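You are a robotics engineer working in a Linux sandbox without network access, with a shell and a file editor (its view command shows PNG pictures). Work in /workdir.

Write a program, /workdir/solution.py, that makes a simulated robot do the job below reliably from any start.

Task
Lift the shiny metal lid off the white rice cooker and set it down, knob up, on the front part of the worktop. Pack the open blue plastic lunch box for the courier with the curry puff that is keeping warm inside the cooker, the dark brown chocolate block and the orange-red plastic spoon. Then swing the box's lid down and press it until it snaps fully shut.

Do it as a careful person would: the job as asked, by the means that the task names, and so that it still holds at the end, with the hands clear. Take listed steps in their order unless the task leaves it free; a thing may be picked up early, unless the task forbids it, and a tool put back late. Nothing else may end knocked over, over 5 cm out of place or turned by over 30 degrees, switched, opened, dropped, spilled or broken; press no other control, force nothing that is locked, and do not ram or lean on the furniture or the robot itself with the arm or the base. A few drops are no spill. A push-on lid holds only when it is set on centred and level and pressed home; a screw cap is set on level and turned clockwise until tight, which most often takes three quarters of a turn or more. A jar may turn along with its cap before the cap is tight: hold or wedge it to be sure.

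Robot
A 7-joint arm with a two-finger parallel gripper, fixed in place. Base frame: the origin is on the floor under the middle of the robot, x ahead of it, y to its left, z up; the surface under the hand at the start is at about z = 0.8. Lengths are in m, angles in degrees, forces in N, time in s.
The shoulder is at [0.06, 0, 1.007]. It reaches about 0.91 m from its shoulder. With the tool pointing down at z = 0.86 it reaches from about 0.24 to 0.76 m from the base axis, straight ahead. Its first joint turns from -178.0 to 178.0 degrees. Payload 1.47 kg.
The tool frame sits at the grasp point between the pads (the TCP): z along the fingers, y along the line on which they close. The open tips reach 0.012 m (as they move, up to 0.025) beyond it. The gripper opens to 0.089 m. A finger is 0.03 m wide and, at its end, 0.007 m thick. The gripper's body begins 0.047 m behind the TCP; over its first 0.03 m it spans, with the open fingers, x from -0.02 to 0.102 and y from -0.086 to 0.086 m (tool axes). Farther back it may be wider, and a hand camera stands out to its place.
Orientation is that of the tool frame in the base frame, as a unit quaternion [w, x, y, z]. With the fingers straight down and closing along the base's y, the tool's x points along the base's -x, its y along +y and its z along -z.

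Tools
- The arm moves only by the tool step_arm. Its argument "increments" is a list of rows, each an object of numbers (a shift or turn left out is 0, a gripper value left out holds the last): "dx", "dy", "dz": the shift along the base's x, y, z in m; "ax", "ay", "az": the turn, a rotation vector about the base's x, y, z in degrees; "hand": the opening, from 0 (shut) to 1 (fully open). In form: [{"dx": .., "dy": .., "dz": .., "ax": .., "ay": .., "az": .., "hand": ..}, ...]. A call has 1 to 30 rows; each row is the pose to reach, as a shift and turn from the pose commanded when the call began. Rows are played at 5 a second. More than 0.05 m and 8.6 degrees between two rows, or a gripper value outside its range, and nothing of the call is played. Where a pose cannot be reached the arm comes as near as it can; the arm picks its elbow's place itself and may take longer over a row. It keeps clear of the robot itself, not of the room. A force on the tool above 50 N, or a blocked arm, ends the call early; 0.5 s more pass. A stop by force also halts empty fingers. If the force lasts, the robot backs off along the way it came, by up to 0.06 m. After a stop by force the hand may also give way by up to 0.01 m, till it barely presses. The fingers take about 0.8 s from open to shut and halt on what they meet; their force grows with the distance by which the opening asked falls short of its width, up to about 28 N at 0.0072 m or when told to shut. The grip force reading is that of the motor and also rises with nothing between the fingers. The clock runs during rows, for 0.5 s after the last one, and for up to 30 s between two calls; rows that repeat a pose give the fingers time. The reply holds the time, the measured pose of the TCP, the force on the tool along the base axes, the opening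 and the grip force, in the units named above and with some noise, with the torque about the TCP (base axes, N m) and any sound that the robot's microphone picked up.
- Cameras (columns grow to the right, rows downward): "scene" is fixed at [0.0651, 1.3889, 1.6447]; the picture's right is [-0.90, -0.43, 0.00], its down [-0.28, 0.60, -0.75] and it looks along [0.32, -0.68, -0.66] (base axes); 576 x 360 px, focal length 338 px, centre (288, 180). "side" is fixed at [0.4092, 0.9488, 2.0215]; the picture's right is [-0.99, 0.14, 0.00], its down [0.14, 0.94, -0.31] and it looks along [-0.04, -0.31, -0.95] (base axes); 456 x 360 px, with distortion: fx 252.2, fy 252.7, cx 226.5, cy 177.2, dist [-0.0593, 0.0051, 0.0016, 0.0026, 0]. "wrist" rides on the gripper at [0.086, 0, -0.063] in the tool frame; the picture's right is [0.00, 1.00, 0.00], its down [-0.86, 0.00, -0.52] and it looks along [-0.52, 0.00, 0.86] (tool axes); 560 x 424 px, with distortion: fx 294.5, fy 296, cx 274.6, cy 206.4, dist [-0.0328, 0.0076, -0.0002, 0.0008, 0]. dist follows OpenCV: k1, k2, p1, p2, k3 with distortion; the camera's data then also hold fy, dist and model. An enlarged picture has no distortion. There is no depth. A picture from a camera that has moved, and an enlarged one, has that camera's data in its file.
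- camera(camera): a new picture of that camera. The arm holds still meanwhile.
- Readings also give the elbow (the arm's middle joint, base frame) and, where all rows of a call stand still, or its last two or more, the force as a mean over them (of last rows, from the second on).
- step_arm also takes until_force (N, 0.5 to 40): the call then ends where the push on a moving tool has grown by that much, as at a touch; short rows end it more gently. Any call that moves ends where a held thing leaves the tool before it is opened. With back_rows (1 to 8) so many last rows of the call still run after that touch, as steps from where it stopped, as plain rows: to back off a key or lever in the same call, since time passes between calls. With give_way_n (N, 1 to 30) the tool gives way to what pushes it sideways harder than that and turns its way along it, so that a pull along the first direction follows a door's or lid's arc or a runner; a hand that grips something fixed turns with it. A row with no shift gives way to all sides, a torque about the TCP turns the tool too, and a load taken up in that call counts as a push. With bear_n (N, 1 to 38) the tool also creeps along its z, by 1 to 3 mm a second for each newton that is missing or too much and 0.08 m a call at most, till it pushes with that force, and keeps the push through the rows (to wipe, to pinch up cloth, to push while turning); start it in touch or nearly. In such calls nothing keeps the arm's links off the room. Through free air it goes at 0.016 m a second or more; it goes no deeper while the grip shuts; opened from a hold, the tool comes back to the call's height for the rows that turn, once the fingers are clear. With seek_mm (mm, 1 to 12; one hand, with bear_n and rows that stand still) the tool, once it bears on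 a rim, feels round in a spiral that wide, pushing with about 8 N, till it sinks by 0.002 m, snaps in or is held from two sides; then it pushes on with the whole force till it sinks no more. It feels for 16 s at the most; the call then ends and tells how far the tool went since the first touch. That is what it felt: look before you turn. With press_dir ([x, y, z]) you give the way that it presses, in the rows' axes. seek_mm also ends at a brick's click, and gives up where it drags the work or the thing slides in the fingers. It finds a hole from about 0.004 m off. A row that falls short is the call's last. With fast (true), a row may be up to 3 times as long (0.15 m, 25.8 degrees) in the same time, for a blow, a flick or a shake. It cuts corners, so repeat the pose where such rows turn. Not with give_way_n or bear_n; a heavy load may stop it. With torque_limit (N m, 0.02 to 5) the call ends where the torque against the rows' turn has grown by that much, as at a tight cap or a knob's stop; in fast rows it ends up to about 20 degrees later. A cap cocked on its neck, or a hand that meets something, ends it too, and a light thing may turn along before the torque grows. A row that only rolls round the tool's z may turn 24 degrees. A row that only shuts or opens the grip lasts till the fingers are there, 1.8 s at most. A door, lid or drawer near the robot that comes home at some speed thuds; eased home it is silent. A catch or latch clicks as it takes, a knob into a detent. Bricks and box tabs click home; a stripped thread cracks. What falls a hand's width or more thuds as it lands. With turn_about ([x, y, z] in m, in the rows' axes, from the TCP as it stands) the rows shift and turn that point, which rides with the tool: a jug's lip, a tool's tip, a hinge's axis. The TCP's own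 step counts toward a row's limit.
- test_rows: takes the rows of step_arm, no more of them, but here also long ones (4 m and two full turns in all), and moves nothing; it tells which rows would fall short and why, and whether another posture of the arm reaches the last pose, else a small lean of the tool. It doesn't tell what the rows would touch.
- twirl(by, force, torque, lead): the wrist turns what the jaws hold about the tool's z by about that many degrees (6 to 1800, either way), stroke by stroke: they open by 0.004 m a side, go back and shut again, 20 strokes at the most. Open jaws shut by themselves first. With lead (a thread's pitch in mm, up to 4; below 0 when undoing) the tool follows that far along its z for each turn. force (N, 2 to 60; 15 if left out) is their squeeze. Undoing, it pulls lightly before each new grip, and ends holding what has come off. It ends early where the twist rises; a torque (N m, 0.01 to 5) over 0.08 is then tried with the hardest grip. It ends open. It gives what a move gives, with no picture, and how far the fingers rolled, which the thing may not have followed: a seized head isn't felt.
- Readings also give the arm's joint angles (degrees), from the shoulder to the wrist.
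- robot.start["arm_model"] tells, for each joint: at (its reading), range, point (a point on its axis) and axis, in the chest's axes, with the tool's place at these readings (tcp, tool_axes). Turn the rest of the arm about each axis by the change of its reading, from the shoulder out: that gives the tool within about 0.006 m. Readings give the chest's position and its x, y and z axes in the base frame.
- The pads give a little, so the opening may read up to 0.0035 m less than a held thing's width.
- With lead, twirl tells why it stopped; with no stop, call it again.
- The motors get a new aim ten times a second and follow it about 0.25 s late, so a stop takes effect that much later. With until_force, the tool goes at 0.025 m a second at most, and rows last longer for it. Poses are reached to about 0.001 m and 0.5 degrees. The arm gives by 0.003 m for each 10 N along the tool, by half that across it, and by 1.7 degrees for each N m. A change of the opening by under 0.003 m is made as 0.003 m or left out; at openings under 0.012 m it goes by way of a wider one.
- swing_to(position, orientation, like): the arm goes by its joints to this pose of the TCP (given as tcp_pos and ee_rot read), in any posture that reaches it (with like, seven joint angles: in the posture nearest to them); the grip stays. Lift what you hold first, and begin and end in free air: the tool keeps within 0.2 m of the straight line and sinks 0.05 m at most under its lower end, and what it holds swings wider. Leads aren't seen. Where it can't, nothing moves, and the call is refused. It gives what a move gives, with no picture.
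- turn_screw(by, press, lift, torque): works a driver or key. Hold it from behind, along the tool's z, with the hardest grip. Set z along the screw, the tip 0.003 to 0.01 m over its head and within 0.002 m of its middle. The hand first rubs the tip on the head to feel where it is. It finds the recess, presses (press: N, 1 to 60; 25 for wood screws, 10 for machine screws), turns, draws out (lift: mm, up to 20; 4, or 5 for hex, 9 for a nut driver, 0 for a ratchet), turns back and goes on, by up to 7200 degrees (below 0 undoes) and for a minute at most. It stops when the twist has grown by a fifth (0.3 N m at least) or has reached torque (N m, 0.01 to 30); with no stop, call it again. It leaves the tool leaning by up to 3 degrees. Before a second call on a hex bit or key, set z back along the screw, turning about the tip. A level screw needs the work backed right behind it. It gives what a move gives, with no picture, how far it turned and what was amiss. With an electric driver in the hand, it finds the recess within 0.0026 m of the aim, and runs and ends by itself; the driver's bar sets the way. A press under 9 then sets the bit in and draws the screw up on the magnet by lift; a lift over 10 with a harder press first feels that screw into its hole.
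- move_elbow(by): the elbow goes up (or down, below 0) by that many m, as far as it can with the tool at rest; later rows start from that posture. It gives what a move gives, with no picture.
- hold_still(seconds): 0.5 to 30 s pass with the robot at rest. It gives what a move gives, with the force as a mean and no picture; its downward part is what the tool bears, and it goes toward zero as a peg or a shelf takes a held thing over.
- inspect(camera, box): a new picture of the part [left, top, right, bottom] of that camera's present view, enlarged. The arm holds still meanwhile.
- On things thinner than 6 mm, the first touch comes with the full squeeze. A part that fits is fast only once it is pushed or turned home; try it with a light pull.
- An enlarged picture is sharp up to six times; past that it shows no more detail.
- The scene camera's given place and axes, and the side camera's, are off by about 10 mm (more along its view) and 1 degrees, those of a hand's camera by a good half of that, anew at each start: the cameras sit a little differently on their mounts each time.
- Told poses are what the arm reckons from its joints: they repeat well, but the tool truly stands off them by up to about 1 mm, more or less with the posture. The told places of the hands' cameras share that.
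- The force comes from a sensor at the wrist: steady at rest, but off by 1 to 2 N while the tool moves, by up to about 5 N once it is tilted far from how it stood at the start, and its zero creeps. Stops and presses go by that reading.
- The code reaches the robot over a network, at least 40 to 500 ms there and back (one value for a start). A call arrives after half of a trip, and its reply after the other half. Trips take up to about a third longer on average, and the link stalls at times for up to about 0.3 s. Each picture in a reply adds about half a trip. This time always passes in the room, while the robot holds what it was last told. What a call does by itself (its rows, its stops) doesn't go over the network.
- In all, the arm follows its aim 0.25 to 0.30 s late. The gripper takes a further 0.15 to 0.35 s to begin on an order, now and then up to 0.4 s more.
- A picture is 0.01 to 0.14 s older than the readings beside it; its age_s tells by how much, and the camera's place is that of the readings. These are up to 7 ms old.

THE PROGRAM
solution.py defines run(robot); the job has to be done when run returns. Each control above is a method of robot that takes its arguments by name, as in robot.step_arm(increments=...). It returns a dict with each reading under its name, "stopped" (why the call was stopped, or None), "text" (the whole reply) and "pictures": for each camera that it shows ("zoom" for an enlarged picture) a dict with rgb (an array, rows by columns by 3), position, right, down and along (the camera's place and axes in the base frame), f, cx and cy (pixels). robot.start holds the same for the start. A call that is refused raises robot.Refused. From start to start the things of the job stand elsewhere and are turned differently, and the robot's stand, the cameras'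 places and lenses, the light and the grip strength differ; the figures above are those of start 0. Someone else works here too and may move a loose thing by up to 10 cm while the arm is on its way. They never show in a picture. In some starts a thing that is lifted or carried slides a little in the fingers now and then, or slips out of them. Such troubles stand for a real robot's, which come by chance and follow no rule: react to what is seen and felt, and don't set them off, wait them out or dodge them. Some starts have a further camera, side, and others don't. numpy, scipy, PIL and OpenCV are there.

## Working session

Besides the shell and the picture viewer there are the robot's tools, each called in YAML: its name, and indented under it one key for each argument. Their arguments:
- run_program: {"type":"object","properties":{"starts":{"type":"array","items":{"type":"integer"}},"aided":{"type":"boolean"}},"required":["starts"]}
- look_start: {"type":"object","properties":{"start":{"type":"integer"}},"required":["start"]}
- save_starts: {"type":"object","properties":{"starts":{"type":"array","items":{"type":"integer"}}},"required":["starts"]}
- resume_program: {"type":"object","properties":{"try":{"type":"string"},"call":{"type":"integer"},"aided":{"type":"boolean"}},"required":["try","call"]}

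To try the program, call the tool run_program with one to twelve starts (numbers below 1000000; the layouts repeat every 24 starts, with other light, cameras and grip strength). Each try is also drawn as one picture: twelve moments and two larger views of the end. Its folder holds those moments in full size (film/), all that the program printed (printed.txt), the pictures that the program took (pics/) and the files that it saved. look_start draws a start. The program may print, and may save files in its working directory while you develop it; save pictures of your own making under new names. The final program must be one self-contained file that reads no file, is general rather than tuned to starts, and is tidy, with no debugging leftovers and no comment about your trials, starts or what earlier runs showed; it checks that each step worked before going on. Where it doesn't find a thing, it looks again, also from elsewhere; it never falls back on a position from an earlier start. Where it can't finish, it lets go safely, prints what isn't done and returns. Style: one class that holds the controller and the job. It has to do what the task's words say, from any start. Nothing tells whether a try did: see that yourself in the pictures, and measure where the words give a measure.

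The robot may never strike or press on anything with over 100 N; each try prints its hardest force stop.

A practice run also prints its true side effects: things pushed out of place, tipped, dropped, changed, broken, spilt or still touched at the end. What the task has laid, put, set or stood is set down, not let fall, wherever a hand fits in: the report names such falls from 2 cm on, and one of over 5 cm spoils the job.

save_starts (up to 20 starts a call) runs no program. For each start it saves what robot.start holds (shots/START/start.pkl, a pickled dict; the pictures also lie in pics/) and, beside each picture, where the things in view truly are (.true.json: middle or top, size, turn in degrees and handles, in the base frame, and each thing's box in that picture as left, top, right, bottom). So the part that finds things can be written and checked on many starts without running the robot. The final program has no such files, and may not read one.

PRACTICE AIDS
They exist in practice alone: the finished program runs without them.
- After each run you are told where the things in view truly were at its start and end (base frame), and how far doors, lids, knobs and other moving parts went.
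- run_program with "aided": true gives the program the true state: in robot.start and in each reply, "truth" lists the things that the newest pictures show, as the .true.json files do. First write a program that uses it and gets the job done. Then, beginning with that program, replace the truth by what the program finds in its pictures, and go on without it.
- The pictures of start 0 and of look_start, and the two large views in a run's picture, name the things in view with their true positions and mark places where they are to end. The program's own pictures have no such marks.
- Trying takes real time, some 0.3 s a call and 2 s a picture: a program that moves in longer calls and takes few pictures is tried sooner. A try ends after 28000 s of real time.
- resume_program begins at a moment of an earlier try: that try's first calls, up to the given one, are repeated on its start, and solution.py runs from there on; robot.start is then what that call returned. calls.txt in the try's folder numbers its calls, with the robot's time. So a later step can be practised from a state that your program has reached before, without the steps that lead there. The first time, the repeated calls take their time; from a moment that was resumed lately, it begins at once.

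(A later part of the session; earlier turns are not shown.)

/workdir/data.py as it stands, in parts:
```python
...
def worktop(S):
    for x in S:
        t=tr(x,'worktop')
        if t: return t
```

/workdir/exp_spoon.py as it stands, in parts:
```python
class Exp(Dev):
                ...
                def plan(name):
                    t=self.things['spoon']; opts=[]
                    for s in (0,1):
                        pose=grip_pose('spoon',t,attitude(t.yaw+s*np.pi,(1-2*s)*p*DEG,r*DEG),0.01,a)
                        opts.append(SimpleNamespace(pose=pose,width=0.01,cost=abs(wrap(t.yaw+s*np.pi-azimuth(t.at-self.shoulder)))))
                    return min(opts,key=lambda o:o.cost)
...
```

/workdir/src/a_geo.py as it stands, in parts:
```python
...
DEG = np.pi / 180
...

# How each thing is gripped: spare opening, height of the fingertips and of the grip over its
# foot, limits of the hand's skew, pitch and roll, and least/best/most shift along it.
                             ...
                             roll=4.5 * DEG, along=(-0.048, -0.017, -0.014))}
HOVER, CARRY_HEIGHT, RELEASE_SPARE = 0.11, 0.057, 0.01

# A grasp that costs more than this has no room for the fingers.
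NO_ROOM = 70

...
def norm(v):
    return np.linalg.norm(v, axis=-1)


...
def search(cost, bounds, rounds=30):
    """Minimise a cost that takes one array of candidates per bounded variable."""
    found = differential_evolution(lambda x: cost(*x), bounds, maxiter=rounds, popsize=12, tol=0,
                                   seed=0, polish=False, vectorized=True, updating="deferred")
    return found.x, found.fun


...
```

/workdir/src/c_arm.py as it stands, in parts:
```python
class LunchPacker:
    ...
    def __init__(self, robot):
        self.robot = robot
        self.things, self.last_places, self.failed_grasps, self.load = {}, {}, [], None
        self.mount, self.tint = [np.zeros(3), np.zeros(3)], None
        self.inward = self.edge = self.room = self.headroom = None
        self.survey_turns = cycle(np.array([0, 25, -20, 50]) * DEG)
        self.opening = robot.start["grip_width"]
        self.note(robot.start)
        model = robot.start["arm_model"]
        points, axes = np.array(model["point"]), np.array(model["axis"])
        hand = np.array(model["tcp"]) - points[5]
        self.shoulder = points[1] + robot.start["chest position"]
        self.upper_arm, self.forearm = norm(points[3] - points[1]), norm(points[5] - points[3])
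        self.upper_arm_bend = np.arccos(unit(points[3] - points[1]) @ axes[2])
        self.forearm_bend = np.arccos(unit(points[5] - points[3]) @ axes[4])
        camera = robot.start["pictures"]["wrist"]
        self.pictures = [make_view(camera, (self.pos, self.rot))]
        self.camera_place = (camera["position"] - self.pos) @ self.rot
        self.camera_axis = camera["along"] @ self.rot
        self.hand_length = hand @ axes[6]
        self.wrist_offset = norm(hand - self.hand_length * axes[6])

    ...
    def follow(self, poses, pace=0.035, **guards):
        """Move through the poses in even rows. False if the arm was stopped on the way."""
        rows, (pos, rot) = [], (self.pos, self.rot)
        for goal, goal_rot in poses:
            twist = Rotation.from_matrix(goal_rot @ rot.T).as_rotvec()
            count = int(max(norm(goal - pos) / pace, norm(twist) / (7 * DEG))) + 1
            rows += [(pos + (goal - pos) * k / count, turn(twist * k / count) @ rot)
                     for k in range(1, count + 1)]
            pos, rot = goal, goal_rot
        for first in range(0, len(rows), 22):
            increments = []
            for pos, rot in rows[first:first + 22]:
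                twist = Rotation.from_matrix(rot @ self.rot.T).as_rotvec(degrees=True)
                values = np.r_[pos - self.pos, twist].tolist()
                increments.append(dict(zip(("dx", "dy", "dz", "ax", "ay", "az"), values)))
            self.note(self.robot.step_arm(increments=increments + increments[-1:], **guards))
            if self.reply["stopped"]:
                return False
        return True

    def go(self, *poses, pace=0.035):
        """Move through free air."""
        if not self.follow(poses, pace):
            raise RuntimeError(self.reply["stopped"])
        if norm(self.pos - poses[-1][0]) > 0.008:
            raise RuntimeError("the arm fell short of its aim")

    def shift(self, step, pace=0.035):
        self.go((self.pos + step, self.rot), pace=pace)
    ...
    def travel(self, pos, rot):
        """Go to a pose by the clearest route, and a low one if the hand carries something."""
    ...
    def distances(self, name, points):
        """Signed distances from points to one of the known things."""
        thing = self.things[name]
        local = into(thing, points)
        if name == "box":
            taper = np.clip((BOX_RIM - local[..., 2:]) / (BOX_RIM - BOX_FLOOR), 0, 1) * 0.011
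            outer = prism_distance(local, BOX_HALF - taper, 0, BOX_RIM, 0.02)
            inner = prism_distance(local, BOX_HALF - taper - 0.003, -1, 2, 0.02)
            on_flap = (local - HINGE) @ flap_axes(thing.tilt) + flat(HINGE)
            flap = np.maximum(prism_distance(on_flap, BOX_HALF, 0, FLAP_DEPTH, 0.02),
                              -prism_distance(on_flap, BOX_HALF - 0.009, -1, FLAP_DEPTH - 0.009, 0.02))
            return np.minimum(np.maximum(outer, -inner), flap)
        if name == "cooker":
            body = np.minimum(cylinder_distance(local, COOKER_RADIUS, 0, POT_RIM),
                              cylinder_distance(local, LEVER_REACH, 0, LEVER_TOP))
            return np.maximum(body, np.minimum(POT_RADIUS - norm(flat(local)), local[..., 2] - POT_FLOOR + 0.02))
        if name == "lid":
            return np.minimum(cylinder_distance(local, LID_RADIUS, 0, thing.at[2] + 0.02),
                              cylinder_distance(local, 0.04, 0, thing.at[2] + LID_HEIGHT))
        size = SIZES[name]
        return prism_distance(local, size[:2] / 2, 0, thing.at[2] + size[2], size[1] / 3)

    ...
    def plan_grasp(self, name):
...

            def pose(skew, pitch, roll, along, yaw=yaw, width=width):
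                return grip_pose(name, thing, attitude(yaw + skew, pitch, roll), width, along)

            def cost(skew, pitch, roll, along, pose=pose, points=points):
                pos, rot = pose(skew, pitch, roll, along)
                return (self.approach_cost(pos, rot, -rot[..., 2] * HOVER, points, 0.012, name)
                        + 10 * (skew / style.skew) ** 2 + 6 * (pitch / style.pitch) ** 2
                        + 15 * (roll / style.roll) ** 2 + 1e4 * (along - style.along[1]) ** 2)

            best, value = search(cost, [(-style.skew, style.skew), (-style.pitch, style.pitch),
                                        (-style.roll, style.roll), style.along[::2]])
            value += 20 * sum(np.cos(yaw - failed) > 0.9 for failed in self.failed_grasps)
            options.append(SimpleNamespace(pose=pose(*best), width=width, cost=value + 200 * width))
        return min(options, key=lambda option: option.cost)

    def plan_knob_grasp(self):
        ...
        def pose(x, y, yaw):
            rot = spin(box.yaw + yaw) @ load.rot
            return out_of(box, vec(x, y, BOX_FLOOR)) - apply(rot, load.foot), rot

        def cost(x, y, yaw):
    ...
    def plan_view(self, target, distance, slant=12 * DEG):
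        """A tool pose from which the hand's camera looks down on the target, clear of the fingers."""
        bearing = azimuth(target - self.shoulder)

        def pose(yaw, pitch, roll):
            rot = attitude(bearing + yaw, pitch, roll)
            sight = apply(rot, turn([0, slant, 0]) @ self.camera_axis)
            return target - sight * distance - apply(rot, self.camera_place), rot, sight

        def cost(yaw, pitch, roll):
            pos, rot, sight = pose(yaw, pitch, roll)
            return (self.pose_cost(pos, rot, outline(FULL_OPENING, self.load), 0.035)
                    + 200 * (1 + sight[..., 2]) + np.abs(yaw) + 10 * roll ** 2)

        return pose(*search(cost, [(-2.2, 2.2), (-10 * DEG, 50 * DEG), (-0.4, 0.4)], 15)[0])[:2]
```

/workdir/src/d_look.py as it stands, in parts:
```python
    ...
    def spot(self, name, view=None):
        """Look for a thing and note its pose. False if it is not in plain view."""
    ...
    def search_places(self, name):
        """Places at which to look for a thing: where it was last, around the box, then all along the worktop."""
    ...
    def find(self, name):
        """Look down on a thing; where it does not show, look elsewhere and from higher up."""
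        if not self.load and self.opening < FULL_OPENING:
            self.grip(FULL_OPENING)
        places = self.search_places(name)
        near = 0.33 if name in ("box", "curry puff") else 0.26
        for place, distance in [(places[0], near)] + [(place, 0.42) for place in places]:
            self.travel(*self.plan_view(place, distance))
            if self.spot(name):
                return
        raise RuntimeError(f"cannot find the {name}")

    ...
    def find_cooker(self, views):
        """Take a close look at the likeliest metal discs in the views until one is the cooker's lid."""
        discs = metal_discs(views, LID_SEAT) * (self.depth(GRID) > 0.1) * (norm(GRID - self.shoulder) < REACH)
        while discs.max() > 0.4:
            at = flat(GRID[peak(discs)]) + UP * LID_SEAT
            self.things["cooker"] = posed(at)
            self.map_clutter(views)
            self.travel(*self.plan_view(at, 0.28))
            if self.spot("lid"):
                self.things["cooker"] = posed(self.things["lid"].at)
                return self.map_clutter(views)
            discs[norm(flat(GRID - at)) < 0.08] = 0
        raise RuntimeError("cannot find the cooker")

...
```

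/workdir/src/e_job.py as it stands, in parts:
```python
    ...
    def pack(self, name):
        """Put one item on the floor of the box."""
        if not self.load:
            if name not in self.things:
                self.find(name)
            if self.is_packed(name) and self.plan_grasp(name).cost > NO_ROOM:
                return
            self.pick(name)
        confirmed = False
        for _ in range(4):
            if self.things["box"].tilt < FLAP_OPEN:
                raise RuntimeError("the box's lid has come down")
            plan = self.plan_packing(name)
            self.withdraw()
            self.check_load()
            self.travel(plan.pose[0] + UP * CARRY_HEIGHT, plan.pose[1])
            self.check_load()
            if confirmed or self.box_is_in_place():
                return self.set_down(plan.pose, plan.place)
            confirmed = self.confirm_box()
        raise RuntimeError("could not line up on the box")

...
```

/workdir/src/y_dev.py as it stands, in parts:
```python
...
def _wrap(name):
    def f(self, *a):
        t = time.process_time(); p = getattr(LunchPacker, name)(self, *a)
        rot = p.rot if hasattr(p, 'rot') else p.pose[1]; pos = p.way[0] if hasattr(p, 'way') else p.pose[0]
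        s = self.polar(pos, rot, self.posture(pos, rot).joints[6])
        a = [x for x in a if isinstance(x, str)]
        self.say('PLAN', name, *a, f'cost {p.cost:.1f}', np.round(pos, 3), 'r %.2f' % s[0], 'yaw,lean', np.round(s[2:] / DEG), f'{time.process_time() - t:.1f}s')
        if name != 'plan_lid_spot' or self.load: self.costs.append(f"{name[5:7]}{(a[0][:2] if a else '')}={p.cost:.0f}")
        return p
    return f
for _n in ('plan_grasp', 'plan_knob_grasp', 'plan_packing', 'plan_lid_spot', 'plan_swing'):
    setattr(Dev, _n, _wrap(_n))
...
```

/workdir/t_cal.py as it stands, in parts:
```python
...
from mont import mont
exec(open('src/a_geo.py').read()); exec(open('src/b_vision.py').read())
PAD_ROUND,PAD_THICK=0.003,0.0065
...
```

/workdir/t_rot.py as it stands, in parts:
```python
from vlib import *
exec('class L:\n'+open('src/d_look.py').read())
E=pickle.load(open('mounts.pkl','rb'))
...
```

```bash
cd /workdir && python3 - <<'E'
def sub(f,a,b):
    s=open(f).read(); assert s.count(a)==1,(f,a,s.count(a)); open(f,'w').write(s.replace(a,b))
s=open('src/a_geo.py').read()
a=s.index('# How each thing is gripped'); b=s.index('HOVER, CARRY_HEIGHT')
s=s[:a]+'''# How each thing is gripped: spare opening, height of the fingertips and of the grip over its foot,
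# the hand's most skew and roll, its least and most pitch, and its least, best and most shift along it.
# The spoon's thin handle is pinched with the corners of the pads, which reach down to the worktop.
GRASPS = {
    "lid": SimpleNamespace(spare=0.034, gap=0.028, height=0.048),
    "curry puff": SimpleNamespace(spare=0.016, gap=0.002, height=0.009, skew=15 * DEG, roll=16 * DEG,
                                  pitch=(0, 30 * DEG), along=(-0.012, 0.0, 0.012)),
    "chocolate": SimpleNamespace(spare=0.022, gap=0.003, height=0.009, skew=8 * DEG, roll=12 * DEG,
                                 pitch=(0, 30 * DEG), along=(-0.006, 0.0, 0.006)),
    "spoon": SimpleNamespace(spare=0.018, gap=0.0, height=0.002, skew=10 * DEG, roll=3.5 * DEG,
                             pitch=(15 * DEG, 28 * DEG), along=(-0.048, -0.016, -0.013))}
'''+s[b:]
s=s.replace('''# A grasp that costs more than this has no room for the fingers.
NO_ROOM = 70''','''# The costs above which a pose is too tight to be worth trying, and too tight to be safe.
TIGHT, UNSAFE = 70, 130''')
open('src/a_geo.py','w').write(s)
sub('src/c_arm.py','''                        + 10 * (skew / style.skew) ** 2 + 6 * (pitch / style.pitch) ** 2
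                        + 15 * (roll / style.roll) ** 2 + 1e4 * (along - style.along[1]) ** 2)

            best, value = search(cost, [(-style.skew, style.skew), (-style.pitch, style.pitch),
                                        (-style.roll, style.roll), style.along[::2]])
            value += 20 * sum(np.cos(yaw - failed) > 0.9 for failed in self.failed_grasps)
            options.append(SimpleNamespace(pose=pose(*best), width=width, cost=value + 200 * width))
        return min(options, key=lambda option: option.cost)
''','''                        + 10 * (skew / style.skew) ** 2 + 15 * (roll / style.roll) ** 2 + 6 * lean ** 2
                        + 1e4 * (along - style.along[1]) ** 2)

            best, value = search(cost, [(-style.skew, style.skew), (-1, 1), (-style.roll, style.roll), style.along[::2]])
            failures = sum(np.cos(yaw - failed) > 0.9 for failed in self.failed_grasps)
            options.append(SimpleNamespace(pose=pose(*best), width=width, cost=value, rank=value + 200 * width + 20 * failures))
        return min(options, key=lambda option: option.rank)
''')
sub('src/c_arm.py','''            def pose(skew, pitch, roll, along, yaw=yaw, width=width):
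                return''','''            def pose(skew, lean, roll, along, yaw=yaw, width=width):
                pitch = np.copysign(np.interp(np.abs(lean), (0, 1), style.pitch), lean)
                return''')
sub('src/c_arm.py','''            def cost(skew, pitch, roll, along, pose=pose, points=points):
                pos, rot = pose(skew, pitch, roll, along)''','''            def cost(skew, lean, roll, along, pose=pose, points=points):
                pos, rot = pose(skew, lean, roll, along)''')
sub('src/c_arm.py','''        return pose(*search(cost, [(-2.2, 2.2), (-10 * DEG, 50 * DEG), (-0.4, 0.4)], 15)[0])[:2]''',
'''        best, value = search(cost, [(-2.2, 2.2), (-10 * DEG, 50 * DEG), (-0.4, 0.4)], 15)
        return SimpleNamespace(pose=pose(*best)[:2], cost=value)''')
sub('src/c_arm.py','''            if self.reply["stopped"]:
                return False
        return True
''','''            if self.reply["stopped"]:
                reached = np.argmin([norm(pos - self.pos) + 0.1 * np.abs(rot - self.rot).max() for pos, rot in rows])
                self.way_back = (start + rows[:reached])[:-4:-1]
                return False
        return True
''')
sub('src/c_arm.py','''        rows, (pos, rot) = [], (self.pos, self.rot)
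''','''        start, rows, (pos, rot) = [(self.pos, self.rot)], [], (self.pos, self.rot)
''')
sub('src/c_arm.py','''        if not self.follow(poses, pace):
            raise RuntimeError(self.reply["stopped"])
''','''        if not self.follow(poses, pace):
            reason = self.reply["stopped"]
            if "blocked" in reason:
                self.follow(self.way_back, 0.02)
            raise RuntimeError(reason)
''')
sub('src/c_arm.py','''self.inward = self.edge = self.room = self.headroom = None''','''self.inward = self.edge = self.room = self.headroom = self.way_back = None''')
sub('src/d_look.py','''            self.travel(*self.plan_view(place, distance))
            if self.spot(name):
                return
        raise''','''            plan = self.plan_view(place, distance)
            if plan.cost < UNSAFE:
                self.travel(*plan.pose)
                if self.spot(name):
                    return
        raise''')
sub('src/d_look.py','self.travel(*self.plan_view(at, 0.28))','self.travel(*self.plan_view(at, 0.28).pose)')
sub('src/d_look.py','''        places = self.search_places(name)
''','''        places = self.search_places(name)
''')
sub('src/e_job.py','> NO_ROOM:','> TIGHT:')
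sub('src/e_job.py','''            thing = self.things[name]
            pos, rot = plan.pose
''','''            if plan.cost > UNSAFE:
                self.find(name)
                continue
            thing = self.things[name]
            pos, rot = plan.pose
''')
sub('src/y_dev.py',"'plan_lid_spot', 'plan_swing'","'plan_lid_spot', 'plan_swing', 'plan_view'")
sub('src/y_dev.py',"if name != 'plan_lid_spot' or self.load:","if name != 'plan_view' and (name != 'plan_lid_spot' or self.load):")
E
./build.sh dev; for s in 5 6 8 12; do echo == $s; grep -E "RECOVER|MOVED|UNSEEN" -B3 -A2 runs/022_start$s/log.txt | cut -c1-170 | head -48; done
```

```text
== 5
SEEN chocolate [0.3587 0.4018 0.8   ] 62 0 score 0.95 shown 1.00  d 1 0.1s
  t150 [0.3589, 0.4021, 0.8833] F [-0.2, 0.4, 0.1] w 0.0545 0.1 [51, 11, 2, 117, 0, 51, -7] 
PIC 15 spot chocolate
SEEN chocolate [0.4229 0.3856 0.8   ] 63 0 score 0.96 shown 1.00 MOVED d 66 0.1s
  t152 [0.3586, 0.402, 0.9302] F [-0.1, 0.3, 0.3] w 0.0545 0.0 [51, 7, 2, 113, 0, 58, -8] 
PLAN plan_grasp chocolate cost 6.4 [0.423 0.386 0.828] r 0.53 yaw,lean [17.  0.  0.] 5.6s
--
  t217 [0.3758, 0.5479, 0.8374] F [-0.1, 0.0, -0.2] w 0.01 22.7 [61, 39, -1, 83, 1, 57, 58] 
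PLAN plan_packing spoon cost 2.7 [0.392 0.218 0.829] r 0.40 yaw,lean [22.  0. -0.] 2.0s
  t220 [0.3761, 0.5481, 0.8852] F [-0.2, 0.2, -0.4] w 0.0 17.1 [61, 36, -1, 80, 0, 63, 59] stopped in row 4: the held thing left the tool
RECOVER RuntimeError: lost the spoon
  t222 [0.376, 0.5481, 0.8849] F [-0.1, 0.2, -0.2] w 0.0 16.8 [61, 36, -1, 80, 0, 63, 59] 
  t224 [0.3762, 0.5479, 0.9305] F [0.0, 0.1, 0.2] w 0.0 17.1 [60, 34, -1, 75, 0, 70, 59] 
== 6
PIC 12 spot curry puff
SEEN curry puff [ 0.6893 -0.1641  0.842 ] 180 0 score 0.89 shown 1.00  d 1 0.2s
  t96 [0.687, -0.1609, 0.8903] F [-0.3, -0.5, 0.8] w 0.058 0.3 [-14, 28, 0, 95, -1, 42, -13] stopped in row 10: touch
RECOVER RuntimeError: the hand met something over the curry puff
  t97 [0.6871, -0.161, 0.8905] F [-0.2, -0.4, 0.5] w 0.058 0.4 [-14, 28, 0, 95, -1, 42, -13] 
  t99 [0.6641, -0.1533, 0.9904] F [-0.1, -0.7, 0.4] w 0.058 0.0 [-14, 18, 0, 93, -1, 53, -13] 
--
TRAVEL 0.4s None
  t105 [0.6651, -0.1527, 0.9791] F [0.3, -0.4, 0.2] w 0.058 0.1 [-14, 19, 0, 94, -2, 52, -14] 
PIC 13 spot curry puff
SEEN curry puff [ 0.6817 -0.1338  0.842 ] 173 0 score 0.90 shown 1.00 MOVED d 31 0.2s
  t107 [0.663, -0.1526, 0.9899] F [0.0, -0.4, -0.2] w 0.058 0.1 [-14, 18, 0, 93, -2, 54, -14] 
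PLAN plan_grasp curry puff cost 50.1 [ 0.681 -0.138  0.874] r 0.64 yaw,lean [ 3. 11. -5.] 2.8s
--
  t132 [0.6662, -0.158, 0.9898] F [0.2, -0.7, -0.2] w 0.0419 5.5 [-19, 27, 1, 78, 11, 70, -11] 
  t136 [0.3792, -0.0831, 0.9447] F [0.2, -0.5, 0.0] w 0.0403 3.6 [-20, -29, -1, 149, 13, 56, -17] 
  t139 [0.3128, -0.1206, 0.8915] F [-0.1, -0.5, 0.4] w 0.0389 0.0 [-19, -33, -9, 159, 0, 53, -55] stopped in row 13: the held thing left the tool
RECOVER RuntimeError: stopped in row 13: the held thing left the tool; the commanded pose is now the measured one
  t141 [0.3127, -0.1206, 0.8917] F [0.3, -0.7, 0.5] w 0.0389 0.1 [-19, -33, -9, 159, 0, 53, -55] 
  t142 [0.3118, -0.1235, 0.9302] F [-0.2, -0.8, 0.2] w 0.0389 0.1 [-19, -36, -9, 155, 0, 61, -54] 
--
BOX ok
  t290 [0.3939, -0.2881, 0.8869] F [0.6, -0.6, 0.5] w 0.0101 28.4 [-2, 0, -38, 130, 0, 49, -140] 
  t293 [0.393, -0.2882, 0.8379] F [0.7, -0.8, 0.3] w 0.0 21.1 [-3, 7, -37, 133, 6, 41, -145] stopped in row 12: touch
RECOVER RuntimeError: lost the spoon
  t294 [0.3932, -0.2883, 0.8381] F [0.7, -1.1, 0.2] w 0.0 21.4 [-3, 7, -37, 133, 6, 41, -145] 
  t296 [0.3926, -0.2884, 0.93] F [0.6, -0.7, 0.8] w 0.0 21.0 [-2, -4, -37, 126, -2, 56, -137] 
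== 8
PLAN plan_packing chocolate cost 0.0 [0.322 0.074 0.831] r 0.27 yaw,lean [50. -0. -0.] 2.0s
  t166 [0.4324, 0.3616, 0.8848] F [-0.4, 0.0, -0.8] w 0.0304 9.1 [43, 14, 1, 113, 0, 52, -62] 
  t168 [0.3695, 0.3003, 0.9813] F [-0.2, 0.3, -0.4] w 0.0264 0.0 [42, -8, 1, 123, 0, 64, -62] stopped in row 8: the held thing left the tool heard: thud
RECOVER RuntimeError: stopped in row 8: the held thing left the tool; the commanded pose is now the measured one
  t170 [0.3695, 0.3003, 0.9814] F [0.1, 0.1, -0.2] w 0.0264 0.1 [42, -8, 1, 123, 0, 64, -62] 
  t172 [0.3695, 0.3003, 0.9814] F [-0.1, 0.2, -0.3] w 0.0884 0.0 [42, -8, 1, 123, 0, 64, -62] 
== 12
  t39 [0.6842, 0.2461, 1.0111] F [-0.7, -0.3, 0.8] w 0.0708 0.0 [34, 23, -6, 88, -31, 50, 69] 
  t41 [0.6839, 0.2461, 1.0112] F [-0.6, -0.3, 0.9] w 0.0357 27.9 [34, 23, -6, 88, -31, 50, 69] 
  t43 [0.6836, 0.2461, 1.0414] F [-0.9, -0.2, 0.6] w 0.0024 2.4 [34, 22, -6, 85, -29, 54, 66] stopped in row 5: the held thing left the tool
RECOVER RuntimeError: stopped in row 5: the held thing left the tool; the commanded pose is now the measured one
  t44 [0.6836, 0.2461, 1.0413] F [-0.9, -0.3, 0.6] w 0.0 22.7 [34, 22, -6, 85, -29, 54, 66] 
  t46 [0.6836, 0.2461, 1.0413] F [-0.9, -0.3, 0.7] w 0.0888 0.1 [34, 22, -6, 85, -29, 54, 66] 
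--
SEEN chocolate [0.2722 0.5615 0.8   ] 41 0 score 0.94 shown 1.00  d 4 0.1s
  t152 [0.2723, 0.5614, 0.8833] F [-0.9, 0.3, 0.0] w 0.0537 0.0 [67, 29, 2, 91, -1, 59, 29] 
PIC 18 spot chocolate
SEEN chocolate [0.3246 0.5364 0.8   ] 36 0 score 0.95 shown 1.00 MOVED d 58 0.1s
  t154 [0.272, 0.5615, 0.93] F [-0.7, 0.2, -0.2] w 0.0537 0.0 [67, 26, 2, 87, -1, 66, 29] 
PLAN plan_grasp chocolate cost 9.0 [0.325 0.536 0.826] r 0.60 yaw,lean [-117.   -0.    0.] 6.6s
--
TRAVEL 0.7s None
  t169 [0.3247, 0.5362, 0.9363] F [-0.5, 0.4, 0.2] w 0.0663 0.1 [63, 26, 0, 87, 0, 66, 117] 
PIC 19 spot chocolate
SEEN chocolate [0.346  0.5246 0.8   ] 34 0 score 0.94 shown 1.00 MOVED d 24 0.1s
PLAN plan_grasp chocolate cost 10.4 [0.346 0.531 0.83 ] r 0.60 yaw,lean [ 62. -12.   6.] 5.9s
  t180 [0.3284, 0.5447, 0.9364] F [-0.6, 0.2, 0.1] w 0.0663 0.0 [55, 32, 14, 78, -13, 74, 31] 
```

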